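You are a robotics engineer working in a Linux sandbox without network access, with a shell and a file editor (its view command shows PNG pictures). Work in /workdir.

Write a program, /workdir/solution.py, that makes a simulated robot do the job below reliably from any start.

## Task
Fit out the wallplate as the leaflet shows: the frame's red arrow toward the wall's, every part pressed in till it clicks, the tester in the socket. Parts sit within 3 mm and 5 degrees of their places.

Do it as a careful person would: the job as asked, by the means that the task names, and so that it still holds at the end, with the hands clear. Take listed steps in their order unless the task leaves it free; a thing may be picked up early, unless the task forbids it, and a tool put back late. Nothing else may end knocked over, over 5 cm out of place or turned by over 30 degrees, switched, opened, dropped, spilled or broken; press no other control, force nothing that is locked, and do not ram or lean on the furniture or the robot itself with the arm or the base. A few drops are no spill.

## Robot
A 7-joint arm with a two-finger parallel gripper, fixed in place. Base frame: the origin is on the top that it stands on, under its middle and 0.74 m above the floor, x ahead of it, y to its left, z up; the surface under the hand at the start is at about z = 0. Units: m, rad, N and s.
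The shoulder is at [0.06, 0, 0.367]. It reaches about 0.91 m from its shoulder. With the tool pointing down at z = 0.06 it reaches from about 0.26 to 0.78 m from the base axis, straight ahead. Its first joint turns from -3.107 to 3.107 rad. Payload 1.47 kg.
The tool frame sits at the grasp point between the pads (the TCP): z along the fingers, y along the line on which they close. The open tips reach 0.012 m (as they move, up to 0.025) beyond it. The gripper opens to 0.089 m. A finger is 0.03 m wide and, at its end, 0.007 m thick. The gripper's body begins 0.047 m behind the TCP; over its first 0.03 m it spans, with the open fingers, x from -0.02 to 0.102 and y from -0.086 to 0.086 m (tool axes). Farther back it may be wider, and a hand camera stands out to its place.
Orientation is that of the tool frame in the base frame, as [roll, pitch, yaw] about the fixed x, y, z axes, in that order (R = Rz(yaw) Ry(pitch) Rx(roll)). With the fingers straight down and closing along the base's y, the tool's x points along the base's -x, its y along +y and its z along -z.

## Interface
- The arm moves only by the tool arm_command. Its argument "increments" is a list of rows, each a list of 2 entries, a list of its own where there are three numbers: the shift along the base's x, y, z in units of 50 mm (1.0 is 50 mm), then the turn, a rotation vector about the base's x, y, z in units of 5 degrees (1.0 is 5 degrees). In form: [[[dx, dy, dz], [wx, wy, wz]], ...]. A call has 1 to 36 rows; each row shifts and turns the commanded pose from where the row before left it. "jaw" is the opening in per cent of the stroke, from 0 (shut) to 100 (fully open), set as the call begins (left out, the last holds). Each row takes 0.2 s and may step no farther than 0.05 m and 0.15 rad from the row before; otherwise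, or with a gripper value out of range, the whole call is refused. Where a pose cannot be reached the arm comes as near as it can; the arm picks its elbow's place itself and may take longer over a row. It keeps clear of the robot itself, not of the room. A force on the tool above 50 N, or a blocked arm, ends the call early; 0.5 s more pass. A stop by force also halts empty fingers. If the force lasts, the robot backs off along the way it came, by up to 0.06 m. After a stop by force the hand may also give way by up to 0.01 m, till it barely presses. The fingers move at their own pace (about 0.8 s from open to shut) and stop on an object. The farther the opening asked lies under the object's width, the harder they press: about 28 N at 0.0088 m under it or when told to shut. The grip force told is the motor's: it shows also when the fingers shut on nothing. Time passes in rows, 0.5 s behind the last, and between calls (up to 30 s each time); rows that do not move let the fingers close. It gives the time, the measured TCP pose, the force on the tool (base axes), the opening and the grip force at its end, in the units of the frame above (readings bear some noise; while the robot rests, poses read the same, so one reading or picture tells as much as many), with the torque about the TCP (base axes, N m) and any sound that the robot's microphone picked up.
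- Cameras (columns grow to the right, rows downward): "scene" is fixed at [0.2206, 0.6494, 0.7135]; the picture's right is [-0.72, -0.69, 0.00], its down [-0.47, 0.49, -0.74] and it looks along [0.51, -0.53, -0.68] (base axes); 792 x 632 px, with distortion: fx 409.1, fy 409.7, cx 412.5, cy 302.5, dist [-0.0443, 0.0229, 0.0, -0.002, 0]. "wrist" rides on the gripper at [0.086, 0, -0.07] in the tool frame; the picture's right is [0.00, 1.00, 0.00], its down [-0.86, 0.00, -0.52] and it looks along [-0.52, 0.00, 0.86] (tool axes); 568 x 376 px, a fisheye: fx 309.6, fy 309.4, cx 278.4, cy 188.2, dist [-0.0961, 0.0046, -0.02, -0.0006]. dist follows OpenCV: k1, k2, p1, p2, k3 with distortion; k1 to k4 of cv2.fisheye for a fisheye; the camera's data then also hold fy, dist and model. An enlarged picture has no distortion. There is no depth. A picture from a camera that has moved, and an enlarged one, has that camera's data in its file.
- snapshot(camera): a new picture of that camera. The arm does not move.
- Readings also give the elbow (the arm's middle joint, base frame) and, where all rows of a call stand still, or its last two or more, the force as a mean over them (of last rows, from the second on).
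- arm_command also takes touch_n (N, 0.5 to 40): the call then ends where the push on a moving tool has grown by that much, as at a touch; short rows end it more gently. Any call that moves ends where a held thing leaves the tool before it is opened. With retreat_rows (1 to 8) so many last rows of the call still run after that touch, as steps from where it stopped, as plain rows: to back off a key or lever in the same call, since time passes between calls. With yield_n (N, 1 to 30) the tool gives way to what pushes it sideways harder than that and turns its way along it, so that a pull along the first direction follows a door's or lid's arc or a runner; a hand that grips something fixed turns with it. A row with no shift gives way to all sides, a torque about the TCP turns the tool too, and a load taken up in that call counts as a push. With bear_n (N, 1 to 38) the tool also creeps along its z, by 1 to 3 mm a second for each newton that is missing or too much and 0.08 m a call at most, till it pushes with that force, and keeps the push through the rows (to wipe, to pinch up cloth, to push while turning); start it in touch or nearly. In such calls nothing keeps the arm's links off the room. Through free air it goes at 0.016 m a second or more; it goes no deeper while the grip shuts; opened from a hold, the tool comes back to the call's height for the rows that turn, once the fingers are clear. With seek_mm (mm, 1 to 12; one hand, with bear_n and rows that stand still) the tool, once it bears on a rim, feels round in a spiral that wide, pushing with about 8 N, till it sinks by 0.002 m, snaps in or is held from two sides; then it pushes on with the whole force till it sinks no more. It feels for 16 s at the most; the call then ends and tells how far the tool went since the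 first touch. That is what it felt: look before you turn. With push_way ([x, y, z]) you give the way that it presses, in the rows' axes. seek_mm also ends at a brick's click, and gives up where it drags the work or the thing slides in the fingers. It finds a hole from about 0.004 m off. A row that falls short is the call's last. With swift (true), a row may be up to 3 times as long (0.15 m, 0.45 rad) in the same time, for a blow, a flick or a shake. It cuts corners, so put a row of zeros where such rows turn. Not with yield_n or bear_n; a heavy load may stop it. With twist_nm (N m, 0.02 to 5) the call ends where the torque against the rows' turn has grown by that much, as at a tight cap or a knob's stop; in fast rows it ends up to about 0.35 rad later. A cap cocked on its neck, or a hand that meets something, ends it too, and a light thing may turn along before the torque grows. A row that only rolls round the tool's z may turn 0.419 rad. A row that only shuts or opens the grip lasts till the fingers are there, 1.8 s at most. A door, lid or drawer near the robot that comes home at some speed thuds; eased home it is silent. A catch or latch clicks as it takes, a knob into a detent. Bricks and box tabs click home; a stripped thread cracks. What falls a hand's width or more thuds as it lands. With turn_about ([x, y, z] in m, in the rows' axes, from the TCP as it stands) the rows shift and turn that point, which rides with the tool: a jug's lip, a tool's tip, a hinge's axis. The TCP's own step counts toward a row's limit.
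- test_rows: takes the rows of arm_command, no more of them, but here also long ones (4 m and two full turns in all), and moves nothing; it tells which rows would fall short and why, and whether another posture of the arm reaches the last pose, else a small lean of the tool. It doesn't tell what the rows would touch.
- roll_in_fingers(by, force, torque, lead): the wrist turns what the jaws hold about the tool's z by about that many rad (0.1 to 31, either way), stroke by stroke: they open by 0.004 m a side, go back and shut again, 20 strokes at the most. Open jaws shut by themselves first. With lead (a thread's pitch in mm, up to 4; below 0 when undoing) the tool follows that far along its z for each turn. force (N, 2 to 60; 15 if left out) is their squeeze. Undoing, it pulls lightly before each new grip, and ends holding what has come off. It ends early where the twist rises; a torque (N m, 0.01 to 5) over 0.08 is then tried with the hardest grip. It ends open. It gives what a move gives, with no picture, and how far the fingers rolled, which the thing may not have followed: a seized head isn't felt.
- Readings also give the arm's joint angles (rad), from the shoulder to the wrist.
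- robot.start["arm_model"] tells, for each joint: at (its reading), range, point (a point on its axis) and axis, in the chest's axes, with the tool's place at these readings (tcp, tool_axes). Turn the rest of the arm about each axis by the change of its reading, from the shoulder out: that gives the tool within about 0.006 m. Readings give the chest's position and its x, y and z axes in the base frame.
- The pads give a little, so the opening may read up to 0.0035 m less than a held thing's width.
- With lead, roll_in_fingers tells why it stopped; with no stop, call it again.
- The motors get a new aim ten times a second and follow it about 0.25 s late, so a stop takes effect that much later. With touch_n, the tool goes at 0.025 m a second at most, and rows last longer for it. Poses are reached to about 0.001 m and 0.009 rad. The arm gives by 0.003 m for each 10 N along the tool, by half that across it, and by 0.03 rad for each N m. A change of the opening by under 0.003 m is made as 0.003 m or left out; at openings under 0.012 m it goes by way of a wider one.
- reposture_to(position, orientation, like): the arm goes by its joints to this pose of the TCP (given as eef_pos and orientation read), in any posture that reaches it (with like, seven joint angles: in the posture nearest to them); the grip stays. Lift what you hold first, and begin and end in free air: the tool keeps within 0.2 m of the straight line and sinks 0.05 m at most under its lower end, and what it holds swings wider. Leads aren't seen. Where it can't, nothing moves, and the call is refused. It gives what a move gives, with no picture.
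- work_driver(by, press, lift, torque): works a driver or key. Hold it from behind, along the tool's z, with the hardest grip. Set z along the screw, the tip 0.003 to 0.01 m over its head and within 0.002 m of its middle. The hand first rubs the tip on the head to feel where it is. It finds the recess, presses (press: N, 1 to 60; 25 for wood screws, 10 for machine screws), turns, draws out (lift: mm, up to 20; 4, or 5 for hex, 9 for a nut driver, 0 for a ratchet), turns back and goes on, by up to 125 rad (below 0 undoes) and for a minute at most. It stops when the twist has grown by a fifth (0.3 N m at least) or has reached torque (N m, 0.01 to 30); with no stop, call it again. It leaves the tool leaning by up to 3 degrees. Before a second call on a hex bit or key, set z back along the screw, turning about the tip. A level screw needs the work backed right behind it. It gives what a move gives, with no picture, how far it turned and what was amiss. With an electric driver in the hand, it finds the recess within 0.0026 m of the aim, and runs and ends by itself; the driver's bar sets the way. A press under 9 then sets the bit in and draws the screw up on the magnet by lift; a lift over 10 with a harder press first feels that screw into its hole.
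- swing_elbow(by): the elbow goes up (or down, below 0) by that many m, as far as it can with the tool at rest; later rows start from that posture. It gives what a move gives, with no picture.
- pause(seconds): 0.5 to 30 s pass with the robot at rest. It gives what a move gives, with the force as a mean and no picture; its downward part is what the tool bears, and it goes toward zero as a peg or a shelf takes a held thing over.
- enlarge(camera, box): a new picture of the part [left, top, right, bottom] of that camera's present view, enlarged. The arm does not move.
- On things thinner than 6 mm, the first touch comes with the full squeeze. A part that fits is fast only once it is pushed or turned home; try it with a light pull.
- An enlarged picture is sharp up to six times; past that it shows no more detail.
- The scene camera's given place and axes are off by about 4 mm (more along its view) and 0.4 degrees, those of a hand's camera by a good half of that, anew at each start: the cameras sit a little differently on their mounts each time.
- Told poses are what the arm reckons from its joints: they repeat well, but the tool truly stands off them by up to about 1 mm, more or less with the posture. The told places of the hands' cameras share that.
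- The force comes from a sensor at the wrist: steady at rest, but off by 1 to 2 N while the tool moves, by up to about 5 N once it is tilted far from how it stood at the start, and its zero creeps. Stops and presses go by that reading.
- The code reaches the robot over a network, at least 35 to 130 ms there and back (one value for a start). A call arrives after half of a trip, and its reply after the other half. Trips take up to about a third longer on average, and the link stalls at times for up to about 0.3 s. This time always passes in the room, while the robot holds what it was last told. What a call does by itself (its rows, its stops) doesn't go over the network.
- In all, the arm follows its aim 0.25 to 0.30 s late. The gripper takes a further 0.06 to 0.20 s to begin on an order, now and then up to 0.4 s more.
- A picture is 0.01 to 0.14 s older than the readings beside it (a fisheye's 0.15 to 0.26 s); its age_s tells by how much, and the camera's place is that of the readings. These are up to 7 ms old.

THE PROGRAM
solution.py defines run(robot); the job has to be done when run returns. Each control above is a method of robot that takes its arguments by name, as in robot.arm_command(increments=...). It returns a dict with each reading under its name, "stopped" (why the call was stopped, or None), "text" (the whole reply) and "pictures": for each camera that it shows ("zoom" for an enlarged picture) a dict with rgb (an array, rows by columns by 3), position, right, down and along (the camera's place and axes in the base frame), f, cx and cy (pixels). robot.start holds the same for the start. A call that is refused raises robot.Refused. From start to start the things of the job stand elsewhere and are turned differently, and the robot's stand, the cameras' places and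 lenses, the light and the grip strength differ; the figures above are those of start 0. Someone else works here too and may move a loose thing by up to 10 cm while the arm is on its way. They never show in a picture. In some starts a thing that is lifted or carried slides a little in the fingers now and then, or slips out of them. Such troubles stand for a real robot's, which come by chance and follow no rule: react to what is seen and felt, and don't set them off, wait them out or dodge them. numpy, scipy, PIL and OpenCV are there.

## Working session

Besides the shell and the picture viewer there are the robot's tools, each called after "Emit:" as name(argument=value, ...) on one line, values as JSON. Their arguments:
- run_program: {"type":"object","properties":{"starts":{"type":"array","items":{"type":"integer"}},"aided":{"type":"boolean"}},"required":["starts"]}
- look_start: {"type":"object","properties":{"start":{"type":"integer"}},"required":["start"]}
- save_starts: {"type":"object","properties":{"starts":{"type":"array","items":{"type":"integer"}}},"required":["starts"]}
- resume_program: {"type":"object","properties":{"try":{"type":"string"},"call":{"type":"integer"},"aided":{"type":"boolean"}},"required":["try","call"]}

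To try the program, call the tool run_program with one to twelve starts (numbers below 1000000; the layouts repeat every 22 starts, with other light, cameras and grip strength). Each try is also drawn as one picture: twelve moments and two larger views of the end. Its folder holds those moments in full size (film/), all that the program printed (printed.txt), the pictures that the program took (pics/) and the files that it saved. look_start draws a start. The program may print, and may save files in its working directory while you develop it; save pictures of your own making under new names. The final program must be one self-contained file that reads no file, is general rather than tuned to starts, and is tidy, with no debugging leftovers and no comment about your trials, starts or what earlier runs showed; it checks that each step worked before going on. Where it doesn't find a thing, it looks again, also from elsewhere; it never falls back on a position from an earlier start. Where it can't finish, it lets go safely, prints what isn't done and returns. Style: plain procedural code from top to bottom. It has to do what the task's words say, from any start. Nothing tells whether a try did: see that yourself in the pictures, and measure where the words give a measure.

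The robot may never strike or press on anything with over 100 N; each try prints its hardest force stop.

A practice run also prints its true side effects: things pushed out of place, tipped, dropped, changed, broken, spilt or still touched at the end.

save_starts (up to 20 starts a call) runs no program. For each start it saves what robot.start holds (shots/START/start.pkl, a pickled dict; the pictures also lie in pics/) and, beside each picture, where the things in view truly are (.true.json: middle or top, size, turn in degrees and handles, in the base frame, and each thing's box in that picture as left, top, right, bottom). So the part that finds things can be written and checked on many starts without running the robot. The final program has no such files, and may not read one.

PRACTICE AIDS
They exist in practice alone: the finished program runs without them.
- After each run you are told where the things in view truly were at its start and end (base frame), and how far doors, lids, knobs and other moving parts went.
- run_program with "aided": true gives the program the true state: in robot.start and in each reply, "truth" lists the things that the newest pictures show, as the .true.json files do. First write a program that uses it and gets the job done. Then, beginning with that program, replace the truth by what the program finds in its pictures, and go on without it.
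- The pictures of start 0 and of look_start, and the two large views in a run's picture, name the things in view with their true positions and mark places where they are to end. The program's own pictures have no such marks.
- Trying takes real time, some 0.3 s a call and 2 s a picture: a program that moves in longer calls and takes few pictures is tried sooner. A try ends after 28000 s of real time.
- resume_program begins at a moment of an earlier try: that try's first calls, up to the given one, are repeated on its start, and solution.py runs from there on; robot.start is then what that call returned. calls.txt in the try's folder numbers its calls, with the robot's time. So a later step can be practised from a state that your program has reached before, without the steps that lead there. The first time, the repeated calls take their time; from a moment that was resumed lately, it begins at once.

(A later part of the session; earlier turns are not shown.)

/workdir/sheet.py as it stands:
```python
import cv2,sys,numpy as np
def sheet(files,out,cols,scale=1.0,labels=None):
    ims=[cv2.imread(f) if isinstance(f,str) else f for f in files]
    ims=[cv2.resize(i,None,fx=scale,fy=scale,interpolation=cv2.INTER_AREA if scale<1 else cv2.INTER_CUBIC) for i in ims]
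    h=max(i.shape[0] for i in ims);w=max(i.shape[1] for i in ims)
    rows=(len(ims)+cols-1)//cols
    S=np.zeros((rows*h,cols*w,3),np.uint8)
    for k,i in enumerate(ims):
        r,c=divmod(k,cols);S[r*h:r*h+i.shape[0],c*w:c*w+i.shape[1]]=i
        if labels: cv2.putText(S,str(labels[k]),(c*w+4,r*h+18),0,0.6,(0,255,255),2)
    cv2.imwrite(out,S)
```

View /workdir/tmp/a.png

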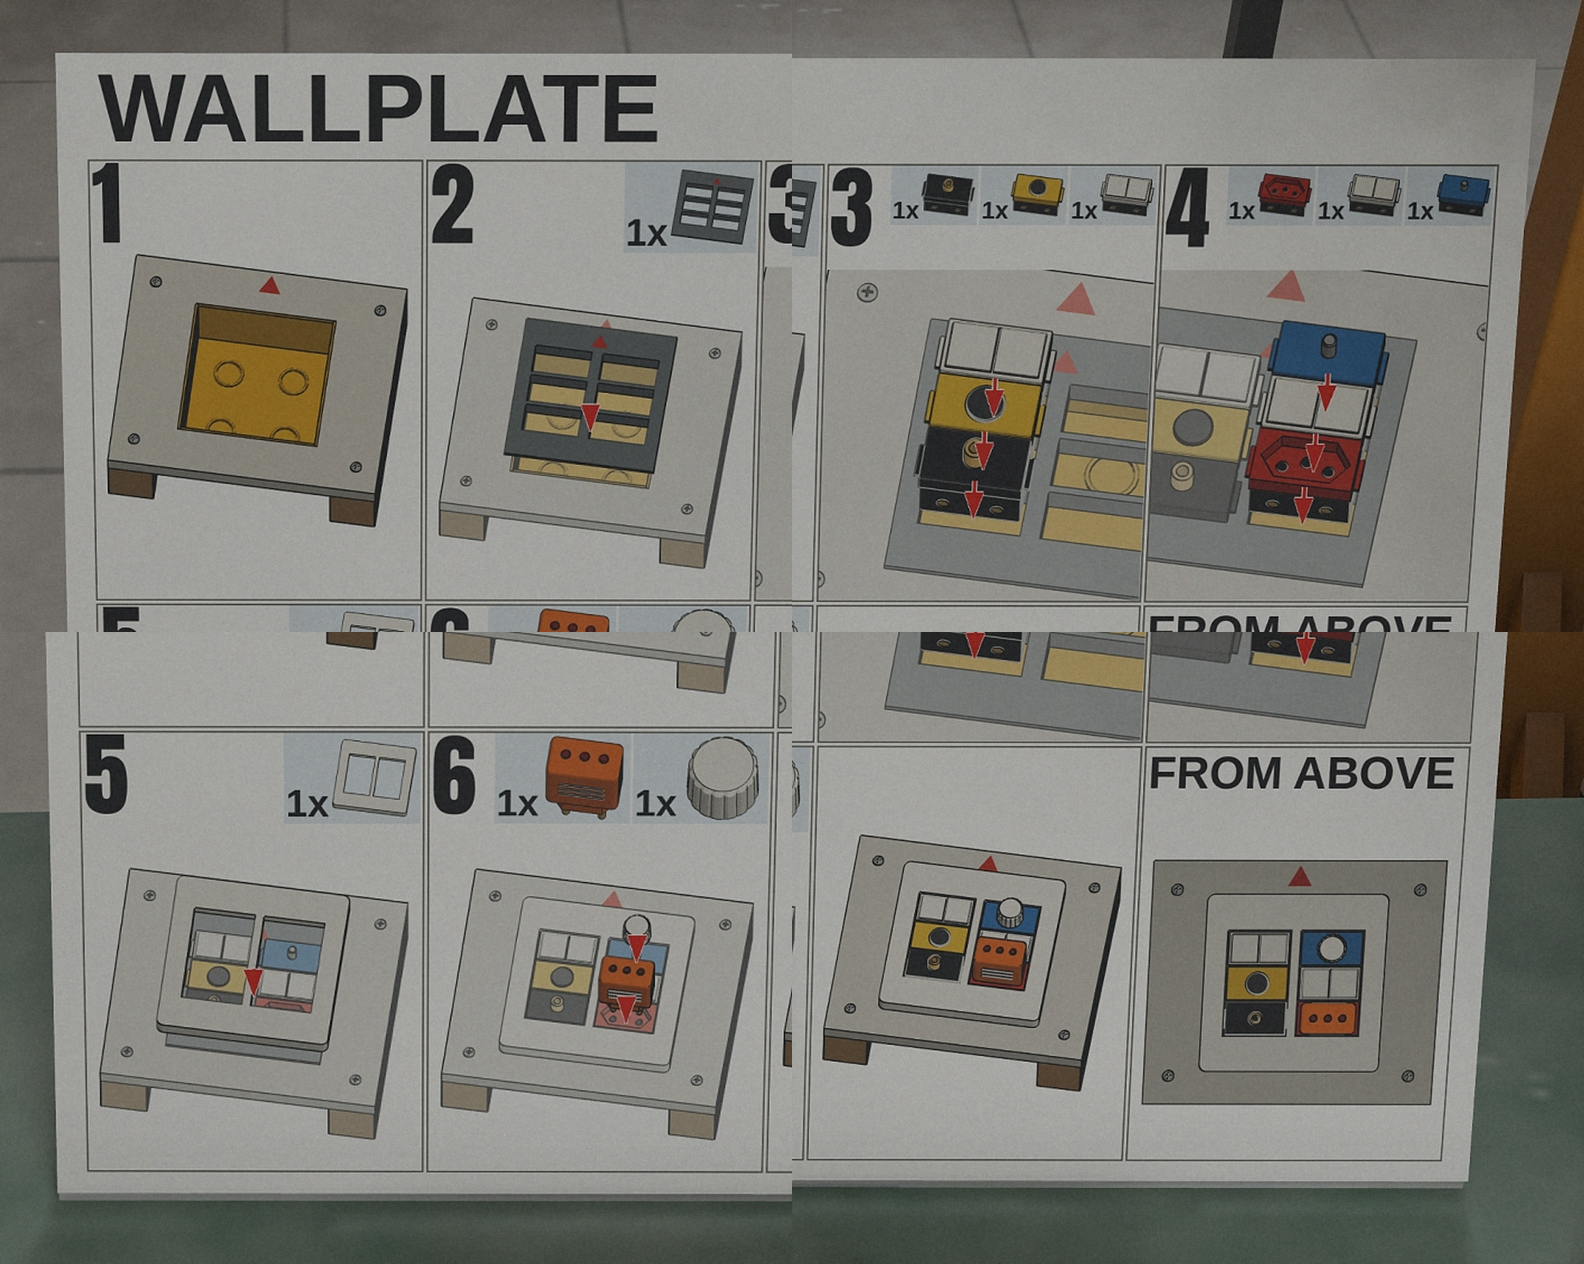

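View /workdir/tmp/b.png

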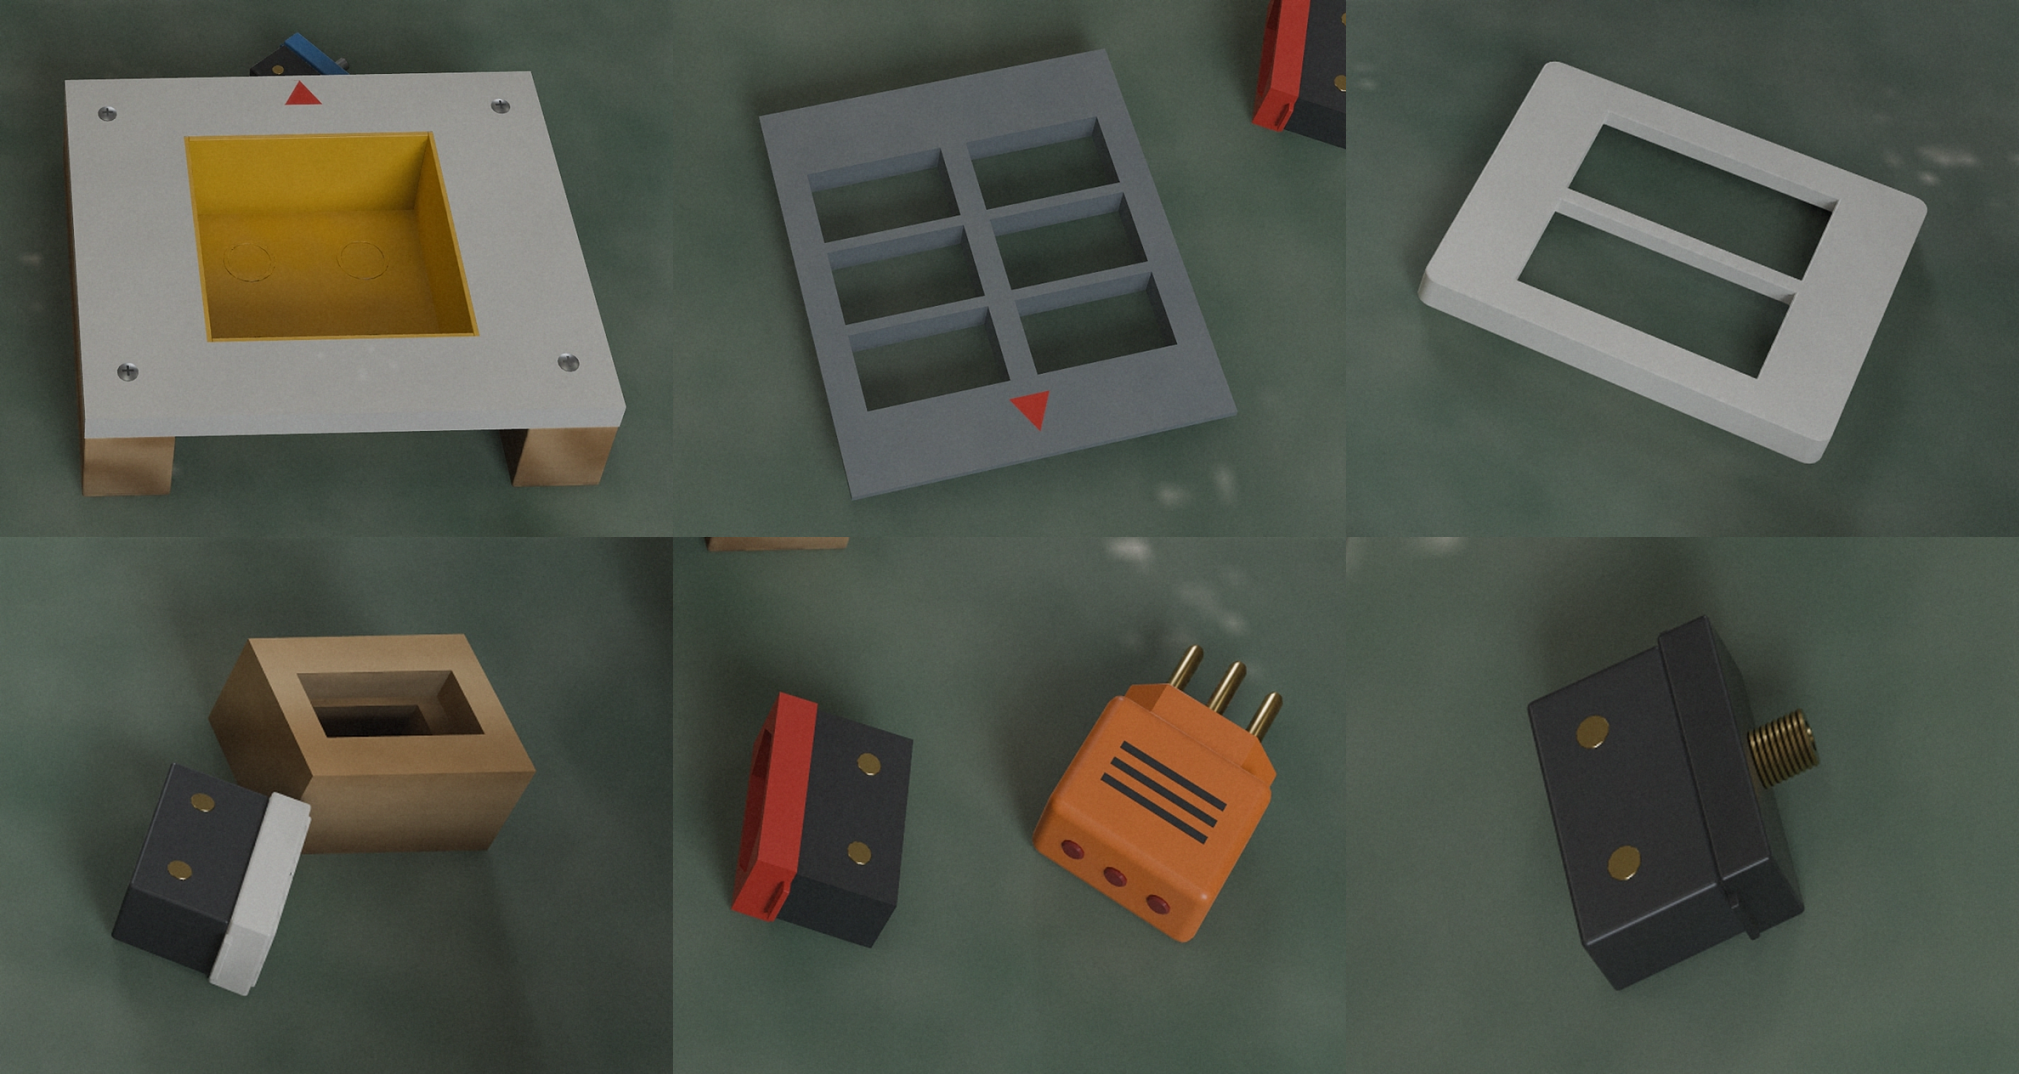

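```bash
cd /workdir && python3 -c "
import json,collections
S=collections.defaultdict(set)
for i in list(range(24)):
    for c in ('scene','wrist'):
        for t in json.load(open(f'shots/{i}/pics/000_{c}.true.json'))['things']:
            S[t['name']].add((tuple(t['size']),t['tilt'],tuple(t['foot_top_z']),tuple(k for k in t if k not in ('name','centre','size','yaw','tilt','foot_top_z','box'))))
for k,v in S.items(): print(k,v)
"
cat > solution.py <<'E'
import numpy as np, os, cv2
def run(robot):
    print(os.getcwd(), os.listdir('.'))
    p=robot.start['pictures']['scene']
    rgb=p['rgb']
    hsv=cv2.cvtColor(rgb,cv2.COLOR_RGB2HSV)
    L=[t for t in robot.start['truth'] if t['name']=='leaflet']
    robot.arm_command(increments=[[[0,0,0.5],[0,0,0]]]*6)
    r=robot.snapshot(camera='scene')
    L=[t for t in r['truth'] if t['name']=='leaflet']+L
    if not L: 
        print('no leaflet'); return
    c=np.array(L[0]['centre'])
    d=c-p['position']
    u=p['cx']+p['f']*(d@p['right'])/(d@p['along']); v=p['cy']+p['f']*(d@p['down'])/(d@p['along'])
    s=0.26*p['f']/(d@p['along'])
    robot.enlarge(camera='scene',box=[int(max(0,u-s)),int(max(0,v-s*.75)),int(min(792,u+s)),int(min(632,v+s*.75))])
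E
```

```text
grey support frame {((0.112, 0.112, 0.012), 0, (0.0, 0.013), ())}
white switch module {((0.047, 0.024, 0.03), 85, (-0.002, 0.024), ())}
blue dimmer module {((0.047, 0.024, 0.041), 85, (-0.002, 0.025), ())}
yellow bell push module {((0.047, 0.024, 0.032), 85, (-0.002, 0.024), ())}
black aerial module {((0.047, 0.024, 0.04), 85, (-0.002, 0.025), ())}
red socket module {((0.047, 0.024, 0.03), 85, (-0.002, 0.024), ())}
white cover plate {((0.124, 0.124, 0.011), 0, (0.0, 0.011), ())}
white dimmer knob {((0.02, 0.02, 0.015), 0, (0.0, 0.015), ())}
orange socket tester {((0.038, 0.022, 0.065), 90, (0.004, 0.026), ()), ((0.038, 0.022, 0.065), 90, (0.0, 0.022), ())}
leaflet {((0.42, 0.193, 0.265), 0, (0.0, 0.265), ())}
blue adaptor {((0.034, 0.034, 0.043), 0, (0.0, 0.043), ())}
pressure gauge {((0.053, 0.053, 0.046), 0, (0.0, 0.046), ())}
long brown pipe {((0.025, 0.025, 0.085), 0, (0.0, 0.085), ())}
short brown pipe {((0.025, 0.025, 0.052), 0, (0.0, 0.052), ())}
white test cap {((0.033, 0.033, 0.026), 0, (0.0, 0.026), ())}
```

Emit:
run_program(starts=[2,4,6,7,8,11,13,14,16,10,12,21], aided=true)

```text
start 2: the program ran to its end; ended at 2 s after 3 calls; force stops 0; side effects: none; picture: runs/005_start2/film.png
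truly, at the start (base frame, m): grey support frame middle [0.62, 0.236, 0.006], turned -12.0 degrees; white switch module middle [0.288, 0.211, 0.011], turned 81.0 degrees; white switch module middle [0.248, 0.255, 0.011], turned 49.0 degrees; blue dimmer module middle [0.368, -0.045, 0.012], turned 27.0 degrees; yellow bell push module middle [0.518, 0.387, 0.011], turned 101.0 degrees; black aerial module middle [0.529, 0.035, 0.012], turned -105.0 degrees; red socket module middle [0.333, 0.348, 0.011], turned -138.0 degrees; white cover plate middle [0.303, -0.149, 0.006], turned 48.0 degrees; white dimmer knob middle [0.206, 0.109, 0.008], turned 27.0 degrees; orange socket tester middle [0.258, -0.016, 0.011], turned -173.0 degrees; leaflet middle [0.644, -0.079, 0.133], turned -132.0 degrees
truly, at the end (base frame, m): grey support frame middle [0.62, 0.236, 0.006], turned -12.0 degrees; white switch module middle [0.288, 0.211, 0.011], turned 81.0 degrees; white switch module middle [0.248, 0.255, 0.011], turned 49.0 degrees; blue dimmer module middle [0.368, -0.045, 0.012], turned 27.0 degrees; yellow bell push module middle [0.518, 0.387, 0.011], turned 101.0 degrees; black aerial module middle [0.529, 0.035, 0.012], turned -105.0 degrees; red socket module middle [0.333, 0.348, 0.011], turned -138.0 degrees; white cover plate middle [0.303, -0.149, 0.006], turned 48.0 degrees; white dimmer knob middle [0.206, 0.109, 0.008], turned 27.0 degrees; orange socket tester middle [0.258, -0.016, 0.011], turned -173.0 degrees; leaflet middle [0.644, -0.079, 0.133], turned -132.0 degrees
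/workdir/runs/005_start2 ['.link', 'solution.py', 'printed.txt', 'pics']

start 4: the program ran to its end; ended at 2 s after 3 calls; force stops 0; side effects: none; picture: runs/005_start4/film.png
truly, at the start (base frame, m): grey support frame middle [0.69, 0.291, 0.006], turned -127.0 degrees; white switch module middle [0.645, 0.087, 0.011], turned 177.0 degrees; white switch module middle [0.389, -0.072, 0.011], turned 85.0 degrees; blue dimmer module middle [0.456, -0.032, 0.012], turned -84.0 degrees; yellow bell push module middle [0.818, 0.312, 0.011], turned 54.0 degrees; black aerial module middle [0.584, 0.444, 0.012], turned 114.0 degrees; red socket module middle [0.493, 0.362, 0.011], turned -27.0 degrees; white cover plate middle [0.387, 0.314, 0.006], turned -37.0 degrees; white dimmer knob middle [0.416, 0.025, 0.008], turned 22.0 degrees; orange socket tester middle [0.32, 0.137, 0.011], turned 22.0 degrees; blue adaptor middle [0.29, -0.219, 0.021], turned -135.0 degrees; pressure gauge middle [0.237, -0.152, 0.023], turned -135.0 degrees; long brown pipe middle [0.237, -0.272, 0.043], turned -135.0 degrees; leaflet middle [0.751, -0.048, 0.133], turned -135.0 degrees; short brown pipe middle [0.184, -0.219, 0.026], turned -135.0 degrees; white test cap middle [0.163, -0.099, 0.013], turned -135.0 degrees
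truly, at the end (base frame, m): grey support frame middle [0.69, 0.291, 0.006], turned -127.0 degrees; white switch module middle [0.645, 0.087, 0.011], turned 177.0 degrees; white switch module middle [0.389, -0.072, 0.011], turned 85.0 degrees; blue dimmer module middle [0.456, -0.032, 0.012], turned -84.0 degrees; yellow bell push module middle [0.818, 0.312, 0.011], turned 54.0 degrees; black aerial module middle [0.584, 0.444, 0.012], turned 114.0 degrees; red socket module middle [0.493, 0.362, 0.011], turned -27.0 degrees; white cover plate middle [0.387, 0.314, 0.006], turned -37.0 degrees; white dimmer knob middle [0.416, 0.025, 0.008], turned 22.0 degrees; orange socket tester middle [0.32, 0.137, 0.011], turned 22.0 degrees
/workdir/runs/005_start4 ['.link', 'solution.py', 'printed.txt', 'pics']

start 6: the program ran to its end; ended at 2 s after 3 calls; force stops 0; side effects: none; picture: runs/005_start6/film.png
truly, at the start (base frame, m): grey support frame middle [0.684, 0.371, 0.006], turned 144.0 degrees; white switch module middle [0.648, 0.056, 0.011], turned -6.0 degrees; white switch module middle [0.231, -0.011, 0.011], turned 122.0 degrees; blue dimmer module middle [0.383, 0.232, 0.012], turned -75.0 degrees; yellow bell push module middle [0.824, 0.273, 0.011], turned -71.0 degrees; black aerial module middle [0.477, 0.361, 0.012], turned -85.0 degrees; red socket module middle [0.583, 0.312, 0.011], turned 178.0 degrees; white cover plate middle [0.453, -0.037, 0.006], turned -117.0 degrees; white dimmer knob middle [0.323, -0.08, 0.008], turned -53.0 degrees; orange socket tester middle [0.316, 0.065, 0.011], turned 176.0 degrees; leaflet middle [0.734, -0.061, 0.133], turned -136.0 degrees; pressure gauge middle [0.237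, -0.152, 0.023], turned -135.0 degrees; blue adaptor middle [0.29, -0.219, 0.021], turned -135.0 degrees; long brown pipe middle [0.237, -0.272, 0.043], turned -135.0 degrees; white test cap middle [0.163, -0.099, 0.013], turned -135.0 degrees; short brown pipe middle [0.184, -0.219, 0.026], turned -135.0 degrees
truly, at the end (base frame, m): grey support frame middle [0.684, 0.371, 0.006], turned 144.0 degrees; white switch module middle [0.648, 0.056, 0.011], turned -6.0 degrees; white switch module middle [0.231, -0.011, 0.011], turned 122.0 degrees; blue dimmer module middle [0.383, 0.232, 0.012], turned -75.0 degrees; yellow bell push module middle [0.824, 0.273, 0.011], turned -71.0 degrees; black aerial module middle [0.477, 0.361, 0.012], turned -85.0 degrees; red socket module middle [0.583, 0.312, 0.011], turned 178.0 degrees; white cover plate middle [0.453, -0.037, 0.006], turned -117.0 degrees; white dimmer knob middle [0.323, -0.08, 0.008], turned -53.0 degrees; orange socket tester middle [0.316, 0.065, 0.011], turned 176.0 degrees
/workdir/runs/005_start6 ['.link', 'solution.py', 'printed.txt', 'pics']

start 7: the program ran to its end; ended at 2 s after 3 calls; force stops 0; side effects: none; picture: runs/005_start7/film.png
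truly, at the start (base frame, m): grey support frame middle [0.684, 0.297, 0.006], turned -141.0 degrees; white switch module middle [0.534, 0.557, 0.011], turned -163.0 degrees; white switch module middle [0.287, 0.128, 0.011], turned -98.0 degrees; blue dimmer module middle [0.357, 0.233, 0.012], turned -128.0 degrees; yellow bell push module middle [0.663, 0.43, 0.011], turned 133.0 degrees; black aerial module middle [0.547, 0.442, 0.012], turned -129.0 degrees; red socket module middle [0.651, 0.135, 0.011], turned 0.0 degrees; white cover plate middle [0.409, -0.026, 0.006], turned -110.0 degrees; white dimmer knob middle [0.358, -0.158, 0.008], turned 180.0 degrees; orange socket tester middle [0.421, 0.302, 0.011], turned 127.0 degrees; leaflet middle [0.703, -0.024, 0.133], turned -135.0 degrees
truly, at the end (base frame, m): grey support frame middle [0.684, 0.297, 0.006], turned -141.0 degrees; white switch module middle [0.534, 0.557, 0.011], turned -163.0 degrees; white switch module middle [0.287, 0.128, 0.011], turned -98.0 degrees; blue dimmer module middle [0.357, 0.233, 0.012], turned -128.0 degrees; yellow bell push module middle [0.663, 0.43, 0.011], turned 133.0 degrees; black aerial module middle [0.547, 0.442, 0.012], turned -129.0 degrees; red socket module middle [0.651, 0.135, 0.011], turned 0.0 degrees; white cover plate middle [0.409, -0.026, 0.006], turned -110.0 degrees; white dimmer knob middle [0.358, -0.158, 0.008], turned 180.0 degrees; orange socket tester middle [0.421, 0.302, 0.011], turned 127.0 degrees
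/workdir/runs/005_start7 ['.link', 'solution.py', 'printed.txt', 'pics']

start 8: the program ran to its end; ended at 2 s after 3 calls; force stops 0; side effects: none; picture: runs/005_start8/film.png
truly, at the start (base frame, m): grey support frame middle [0.774, 0.251, 0.006], turned -49.0 degrees; white switch module middle [0.742, 0.373, 0.011], turned 167.0 degrees; white switch module middle [0.508, 0.037, 0.011], turned -29.0 degrees; blue dimmer module middle [0.45, 0.317, 0.012], turned -53.0 degrees; yellow bell push module middle [0.644, 0.289, 0.011], turned -52.0 degrees; black aerial module middle [0.641, 0.386, 0.012], turned -60.0 degrees; red socket module middle [0.406, 0.376, 0.011], turned 108.0 degrees; white cover plate middle [0.402, -0.079, 0.006], turned 146.0 degrees; white dimmer knob middle [0.387, 0.094, 0.008], turned -75.0 degrees; orange socket tester middle [0.38, 0.213, 0.011], turned -59.0 degrees; pressure gauge middle [0.272, -0.117, 0.023], turned -135.0 degrees; leaflet middle [0.791, -0.002, 0.133], turned -136.0 degrees; white test cap middle [0.198, -0.064, 0.013], turned -135.0 degrees; blue adaptor middle [0.325, -0.184, 0.021], turned -135.0 degrees
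truly, at the end (base frame, m): grey support frame middle [0.774, 0.251, 0.006], turned -49.0 degrees; white switch module middle [0.742, 0.373, 0.011], turned 167.0 degrees; white switch module middle [0.508, 0.037, 0.011], turned -29.0 degrees; blue dimmer module middle [0.45, 0.317, 0.012], turned -53.0 degrees; yellow bell push module middle [0.644, 0.289, 0.011], turned -52.0 degrees; black aerial module middle [0.641, 0.386, 0.012], turned -60.0 degrees; red socket module middle [0.406, 0.376, 0.011], turned 108.0 degrees; white cover plate middle [0.402, -0.079, 0.006], turned 146.0 degrees; white dimmer knob middle [0.387, 0.094, 0.008], turned -75.0 degrees; orange socket tester middle [0.38, 0.213, 0.011], turned -59.0 degrees
/workdir/runs/005_start8 ['.link', 'solution.py', 'printed.txt', 'pics']

start 11: the program ran to its end; ended at 2 s after 3 calls; force stops 0; side effects: none; picture: runs/005_start11/film.png
truly, at the start (base frame, m): grey support frame middle [0.553, 0.316, 0.006], turned 39.0 degrees; white switch module middle [0.717, 0.284, 0.011], turned 156.0 degrees; white switch module middle [0.267, 0.155, 0.011], turned -30.0 degrees; blue dimmer module middle [0.335, 0.05, 0.012], turned -93.0 degrees; yellow bell push module middle [0.686, 0.186, 0.011], turned -29.0 degrees; black aerial module middle [0.592, 0.048, 0.012], turned 33.0 degrees; red socket module middle [0.754, 0.217, 0.011], turned -178.0 degrees; white cover plate middle [0.41, -0.137, 0.006], turned -34.0 degrees; white dimmer knob middle [0.372, -0.02, 0.008], turned 42.0 degrees; orange socket tester middle [0.47, 0.103, 0.015], turned -144.0 degrees; leaflet middle [0.707, -0.104, 0.133], turned -135.0 degrees; blue adaptor middle [0.255,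 -0.254, 0.021], turned -135.0 degrees; pressure gauge middle [0.202, -0.187, 0.023], turned -135.0 degrees; long brown pipe middle [0.202, -0.308, 0.043], turned -135.0 degrees
truly, at the end (base frame, m): grey support frame middle [0.553, 0.316, 0.006], turned 39.0 degrees; white switch module middle [0.717, 0.284, 0.011], turned 156.0 degrees; white switch module middle [0.267, 0.155, 0.011], turned -30.0 degrees; blue dimmer module middle [0.335, 0.05, 0.012], turned -93.0 degrees; yellow bell push module middle [0.686, 0.186, 0.011], turned -29.0 degrees; black aerial module middle [0.592, 0.048, 0.012], turned 33.0 degrees; red socket module middle [0.754, 0.217, 0.011], turned -178.0 degrees; white cover plate middle [0.41, -0.137, 0.006], turned -34.0 degrees; white dimmer knob middle [0.372, -0.02, 0.008], turned 42.0 degrees; orange socket tester middle [0.47, 0.103, 0.015], turned -144.0 degrees
/workdir/runs/005_start11 ['.link', 'solution.py', 'printed.txt', 'pics']

start 13: the program ran to its end; ended at 2 s after 3 calls; force stops 0; side effects: none; picture: runs/005_start13/film.png
truly, at the start (base frame, m): grey support frame middle [0.667, 0.198, 0.006], turned -43.0 degrees; white switch module middle [0.69, 0.332, 0.011], turned -125.0 degrees; white switch module middle [0.399, -0.051, 0.011], turned 75.0 degrees; blue dimmer module middle [0.432, 0.315, 0.012], turned 136.0 degrees; yellow bell push module middle [0.47, 0.263, 0.011], turned 45.0 degrees; black aerial module middle [0.562, 0.454, 0.012], turned -40.0 degrees; red socket module middle [0.603, 0.278, 0.011], turned -155.0 degrees; white cover plate middle [0.328, -0.154, 0.006], turned -42.0 degrees; white dimmer knob middle [0.345, -0.018, 0.008], turned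 -4.0 degrees; orange socket tester middle [0.317, 0.058, 0.011], turned 23.0 degrees; leaflet middle [0.633, -0.15, 0.133], turned -138.0 degrees; blue adaptor middle [0.255, -0.254, 0.021], turned -135.0 degrees; pressure gauge middle [0.202, -0.187, 0.023], turned -135.0 degrees; long brown pipe middle [0.202, -0.308, 0.043], turned -135.0 degrees; short brown pipe middle [0.149, -0.254, 0.026], turned -135.0 degrees; white test cap middle [0.127, -0.134, 0.013], turned -135.0 degrees
truly, at the end (base frame, m): grey support frame middle [0.667, 0.198, 0.006], turned -43.0 degrees; white switch module middle [0.69, 0.332, 0.011], turned -125.0 degrees; white switch module middle [0.399, -0.051, 0.011], turned 75.0 degrees; blue dimmer module middle [0.432, 0.315, 0.012], turned 136.0 degrees; yellow bell push module middle [0.47, 0.263, 0.011], turned 45.0 degrees; black aerial module middle [0.562, 0.454, 0.012], turned -40.0 degrees; red socket module middle [0.603, 0.278, 0.011], turned -155.0 degrees; white cover plate middle [0.328, -0.154, 0.006], turned -42.0 degrees; white dimmer knob middle [0.345, -0.018, 0.008], turned -4.0 degrees; orange socket tester middle [0.317, 0.058, 0.011], turned 23.0 degrees; leaflet middle [0.633, -0.15, 0.133], turned -138.0 degrees
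/workdir/runs/005_start13 ['.link', 'solution.py', 'printed.txt', 'pics']

start 14: the program ran to its end; ended at 2 s after 3 calls; force stops 0; side effects: none; picture: runs/005_start14/film.png
truly, at the start (base frame, m): grey support frame middle [0.732, 0.196, 0.006], turned -23.0 degrees; white switch module middle [0.735, 0.389, 0.011], turned 33.0 degrees; white switch module middle [0.271, 0.061, 0.011], turned 162.0 degrees; blue dimmer module middle [0.365, 0.268, 0.012], turned -99.0 degrees; yellow bell push module middle [0.634, 0.419, 0.011], turned 158.0 degrees; black aerial module middle [0.622, 0.27, 0.012], turned 105.0 degrees; red socket module middle [0.442, 0.284, 0.011], turned 143.0 degrees; white cover plate middle [0.412, -0.084, 0.006], turned -123.0 degrees; white dimmer knob middle [0.35, 0.086, 0.008], turned 34.0 degrees; orange socket tester middle [0.19, -0.008, 0.011], turned -5.0 degrees; leaflet middle [0.745, -0.057, 0.133], turned -135.0 degrees; pressure gauge middle [0.237, -0.152, 0.023], turned -135.0 degrees
truly, at the end (base frame, m): grey support frame middle [0.732, 0.196, 0.006], turned -23.0 degrees; white switch module middle [0.735, 0.389, 0.011], turned 33.0 degrees; white switch module middle [0.271, 0.061, 0.011], turned 162.0 degrees; blue dimmer module middle [0.365, 0.268, 0.012], turned -99.0 degrees; yellow bell push module middle [0.634, 0.419, 0.011], turned 158.0 degrees; black aerial module middle [0.622, 0.27, 0.012], turned 105.0 degrees; red socket module middle [0.442, 0.284, 0.011], turned 143.0 degrees; white cover plate middle [0.412, -0.084, 0.006], turned -123.0 degrees; white dimmer knob middle [0.35, 0.086, 0.008], turned 34.0 degrees; orange socket tester middle [0.19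, -0.008, 0.011], turned -5.0 degrees; leaflet middle [0.745, -0.057, 0.133], turned -135.0 degrees
/workdir/runs/005_start14 ['.link', 'solution.py', 'printed.txt', 'pics']

start 16: the program ran to its end; ended at 2 s after 3 calls; force stops 0; side effects: none; picture: runs/005_start16/film.png
truly, at the start (base frame, m): grey support frame middle [0.686, 0.26, 0.006], turned 119.0 degrees; white switch module middle [0.582, 0.402, 0.011], turned 87.0 degrees; white switch module middle [0.563, -0.003, 0.011], turned 31.0 degrees; blue dimmer module middle [0.375, 0.206, 0.012], turned 163.0 degrees; yellow bell push module middle [0.635, 0.07, 0.011], turned 76.0 degrees; black aerial module middle [0.484, 0.362, 0.012], turned 45.0 degrees; red socket module middle [0.774, 0.333, 0.011], turned 42.0 degrees; white cover plate middle [0.385, -0.117, 0.006], turned 40.0 degrees; white dimmer knob middle [0.294, 0.098, 0.008], turned 32.0 degrees; orange socket tester middle [0.332, 0.27, 0.011], turned 155.0 degrees; leaflet middle [0.739, -0.047, 0.133], turned -135.0 degrees; pressure gauge middle [0.237, -0.152, 0.023], turned -135.0 degrees; blue adaptor middle [0.29, -0.219, 0.021], turned -135.0 degrees; white test cap middle [0.163, -0.099, 0.013], turned -135.0 degrees; long brown pipe middle [0.237, -0.272, 0.043], turned -135.0 degrees
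truly, at the end (base frame, m): grey support frame middle [0.686, 0.26, 0.006], turned 119.0 degrees; white switch module middle [0.582, 0.402, 0.011], turned 87.0 degrees; white switch module middle [0.563, -0.003, 0.011], turned 31.0 degrees; blue dimmer module middle [0.375, 0.206, 0.012], turned 163.0 degrees; yellow bell push module middle [0.635, 0.07, 0.011], turned 76.0 degrees; black aerial module middle [0.484, 0.362, 0.012], turned 45.0 degrees; red socket module middle [0.774, 0.333, 0.011], turned 42.0 degrees; white cover plate middle [0.385, -0.117, 0.006], turned 40.0 degrees; white dimmer knob middle [0.294, 0.098, 0.008], turned 32.0 degrees; orange socket tester middle [0.332, 0.27, 0.011], turned 155.0 degrees
/workdir/runs/005_start16 ['.link', 'solution.py', 'printed.txt', 'pics']

start 10: the program ran to its end; ended at 2 s after 3 calls; force stops 0; side effects: none; picture: runs/005_start10/film.png
truly, at the start (base frame, m): grey support frame middle [0.591, -0.333, 0.006], turned -158.0 degrees; white switch module middle [0.643, -0.067, 0.011], turned -161.0 degrees; white switch module middle [0.197, -0.146, 0.011], turned -140.0 degrees; blue dimmer module middle [0.347, -0.391, 0.012], turned 99.0 degrees; yellow bell push module middle [0.707, -0.399, 0.011], turned 20.0 degrees; black aerial module middle [0.467, -0.16, 0.012], turned 22.0 degrees; red socket module middle [0.314, -0.116, 0.011], turned 54.0 degrees; white cover plate middle [0.114, -0.379, 0.006], turned 86.0 degrees; white dimmer knob middle [0.235, -0.279, 0.008], turned 83.0 degrees; orange socket tester middle [0.413, -0.062, 0.011], turned -4.0 degrees; leaflet middle [0.409, -0.546, 0.133], turned 178.0 degrees
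truly, at the end (base frame, m): grey support frame middle [0.591, -0.333, 0.006], turned -158.0 degrees; white switch module middle [0.643, -0.067, 0.011], turned -161.0 degrees; white switch module middle [0.197, -0.146, 0.011], turned -140.0 degrees; blue dimmer module middle [0.347, -0.391, 0.012], turned 99.0 degrees; yellow bell push module middle [0.707, -0.399, 0.011], turned 20.0 degrees; black aerial module middle [0.467, -0.16, 0.012], turned 22.0 degrees; red socket module middle [0.314, -0.116, 0.011], turned 54.0 degrees; white cover plate middle [0.114, -0.379, 0.006], turned 86.0 degrees; white dimmer knob middle [0.235, -0.279, 0.008], turned 83.0 degrees; orange socket tester middle [0.413, -0.062, 0.011], turned -4.0 degrees
/workdir/runs/005_start10 ['.link', 'solution.py', 'printed.txt', 'pics']

start 12: the program ran to its end; ended at 2 s after 3 calls; force stops 0; side effects: none; picture: runs/005_start12/film.png
truly, at the start (base frame, m): grey support frame middle [0.573, -0.289, 0.006], turned -151.0 degrees; white switch module middle [0.469, -0.107, 0.011], turned -14.0 degrees; white switch module middle [0.283, -0.081, 0.011], turned -111.0 degrees; blue dimmer module middle [0.389, -0.163, 0.012], turned -38.0 degrees; yellow bell push module middle [0.686, -0.444, 0.011], turned 116.0 degrees; black aerial module middle [0.558, -0.038, 0.012], turned 77.0 degrees; red socket module middle [0.372, -0.398, 0.011], turned 147.0 degrees; white cover plate middle [0.17, -0.338, 0.006], turned 173.0 degrees; white dimmer knob middle [0.326, -0.14, 0.008], turned 144.0 degrees; orange socket tester middle [0.037, -0.184, 0.011], turned 1.0 degrees; leaflet middle [0.418, -0.55, 0.133], turned -178.0 degrees
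truly, at the end (base frame, m): grey support frame middle [0.573, -0.289, 0.006], turned -151.0 degrees; white switch module middle [0.469, -0.107, 0.011], turned -14.0 degrees; white switch module middle [0.283, -0.081, 0.011], turned -111.0 degrees; blue dimmer module middle [0.389, -0.163, 0.012], turned -38.0 degrees; yellow bell push module middle [0.686, -0.444, 0.011], turned 116.0 degrees; black aerial module middle [0.558, -0.038, 0.012], turned 77.0 degrees; red socket module middle [0.372, -0.398, 0.011], turned 147.0 degrees; white cover plate middle [0.17, -0.338, 0.006], turned 173.0 degrees; white dimmer knob middle [0.326, -0.14, 0.008], turned 144.0 degrees; orange socket tester middle [0.037, -0.184, 0.011], turned 1.0 degrees
/workdir/runs/005_start12 ['.link', 'solution.py', 'printed.txt', 'pics']

start 21: the program ran to its end; ended at 2 s after 3 calls; force stops 0; side effects: none; picture: runs/005_start21/film.png
truly, at the start (base frame, m): grey support frame middle [0.238, -0.689, 0.006], turned -77.0 degrees; white switch module middle [0.353, -0.608, 0.011], turned 105.0 degrees; white switch module middle [0.296, -0.223, 0.011], turned 104.0 degrees; blue dimmer module middle [0.2, -0.324, 0.012], turned 65.0 degrees; yellow bell push module middle [0.502, -0.585, 0.011], turned -18.0 degrees; black aerial module middle [0.404, -0.524, 0.012], turned 27.0 degrees; red socket module middle [0.26, -0.42, 0.011], turned -180.0 degrees; white cover plate middle [-0.018, -0.409, 0.006], turned 141.0 degrees; white dimmer knob middle [0.057, -0.19, 0.008], turned 147.0 degrees; orange socket tester middle [0.125, -0.287, 0.011], turned 12.0 degrees; leaflet middle [-0.035, -0.693, 0.133], turned 134.0 degrees; blue adaptor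 middle [-0.184, -0.255, 0.021], turned 135.0 degrees; pressure gauge middle [-0.117, -0.202, 0.023], turned 135.0 degrees; long brown pipe middle [-0.237, -0.202, 0.043], turned 135.0 degrees
truly, at the end (base frame, m): grey support frame middle [0.238, -0.689, 0.006], turned -77.0 degrees; white switch module middle [0.353, -0.608, 0.011], turned 105.0 degrees; white switch module middle [0.296, -0.223, 0.011], turned 104.0 degrees; blue dimmer module middle [0.2, -0.324, 0.012], turned 65.0 degrees; yellow bell push module middle [0.502, -0.585, 0.011], turned -18.0 degrees; black aerial module middle [0.404, -0.524, 0.012], turned 27.0 degrees; red socket module middle [0.26, -0.42, 0.011], turned -180.0 degrees; white cover plate middle [-0.018, -0.409, 0.006], turned 141.0 degrees; white dimmer knob middle [0.057, -0.19, 0.008], turned 147.0 degrees; orange socket tester middle [0.125, -0.287, 0.011], turned 12.0 degrees; leaflet middle [-0.035, -0.693, 0.133], turned 134.0 degrees
/workdir/runs/005_start21 ['.link', 'solution.py', 'printed.txt', 'pics']
```

```bash
cd /workdir && python3 -c "
from sheet import *
import glob
L=[2, 4, 6, 7, 8, 11, 13, 14, 16, 10, 12, 21]
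f=[sorted(glob.glob(f'runs/005_start{i}/pics/*zoom.png'))[-1] for i in L]
sheet(f,'tmp/a.png',4,0.63,L)
"
```

```text
(no output)
```

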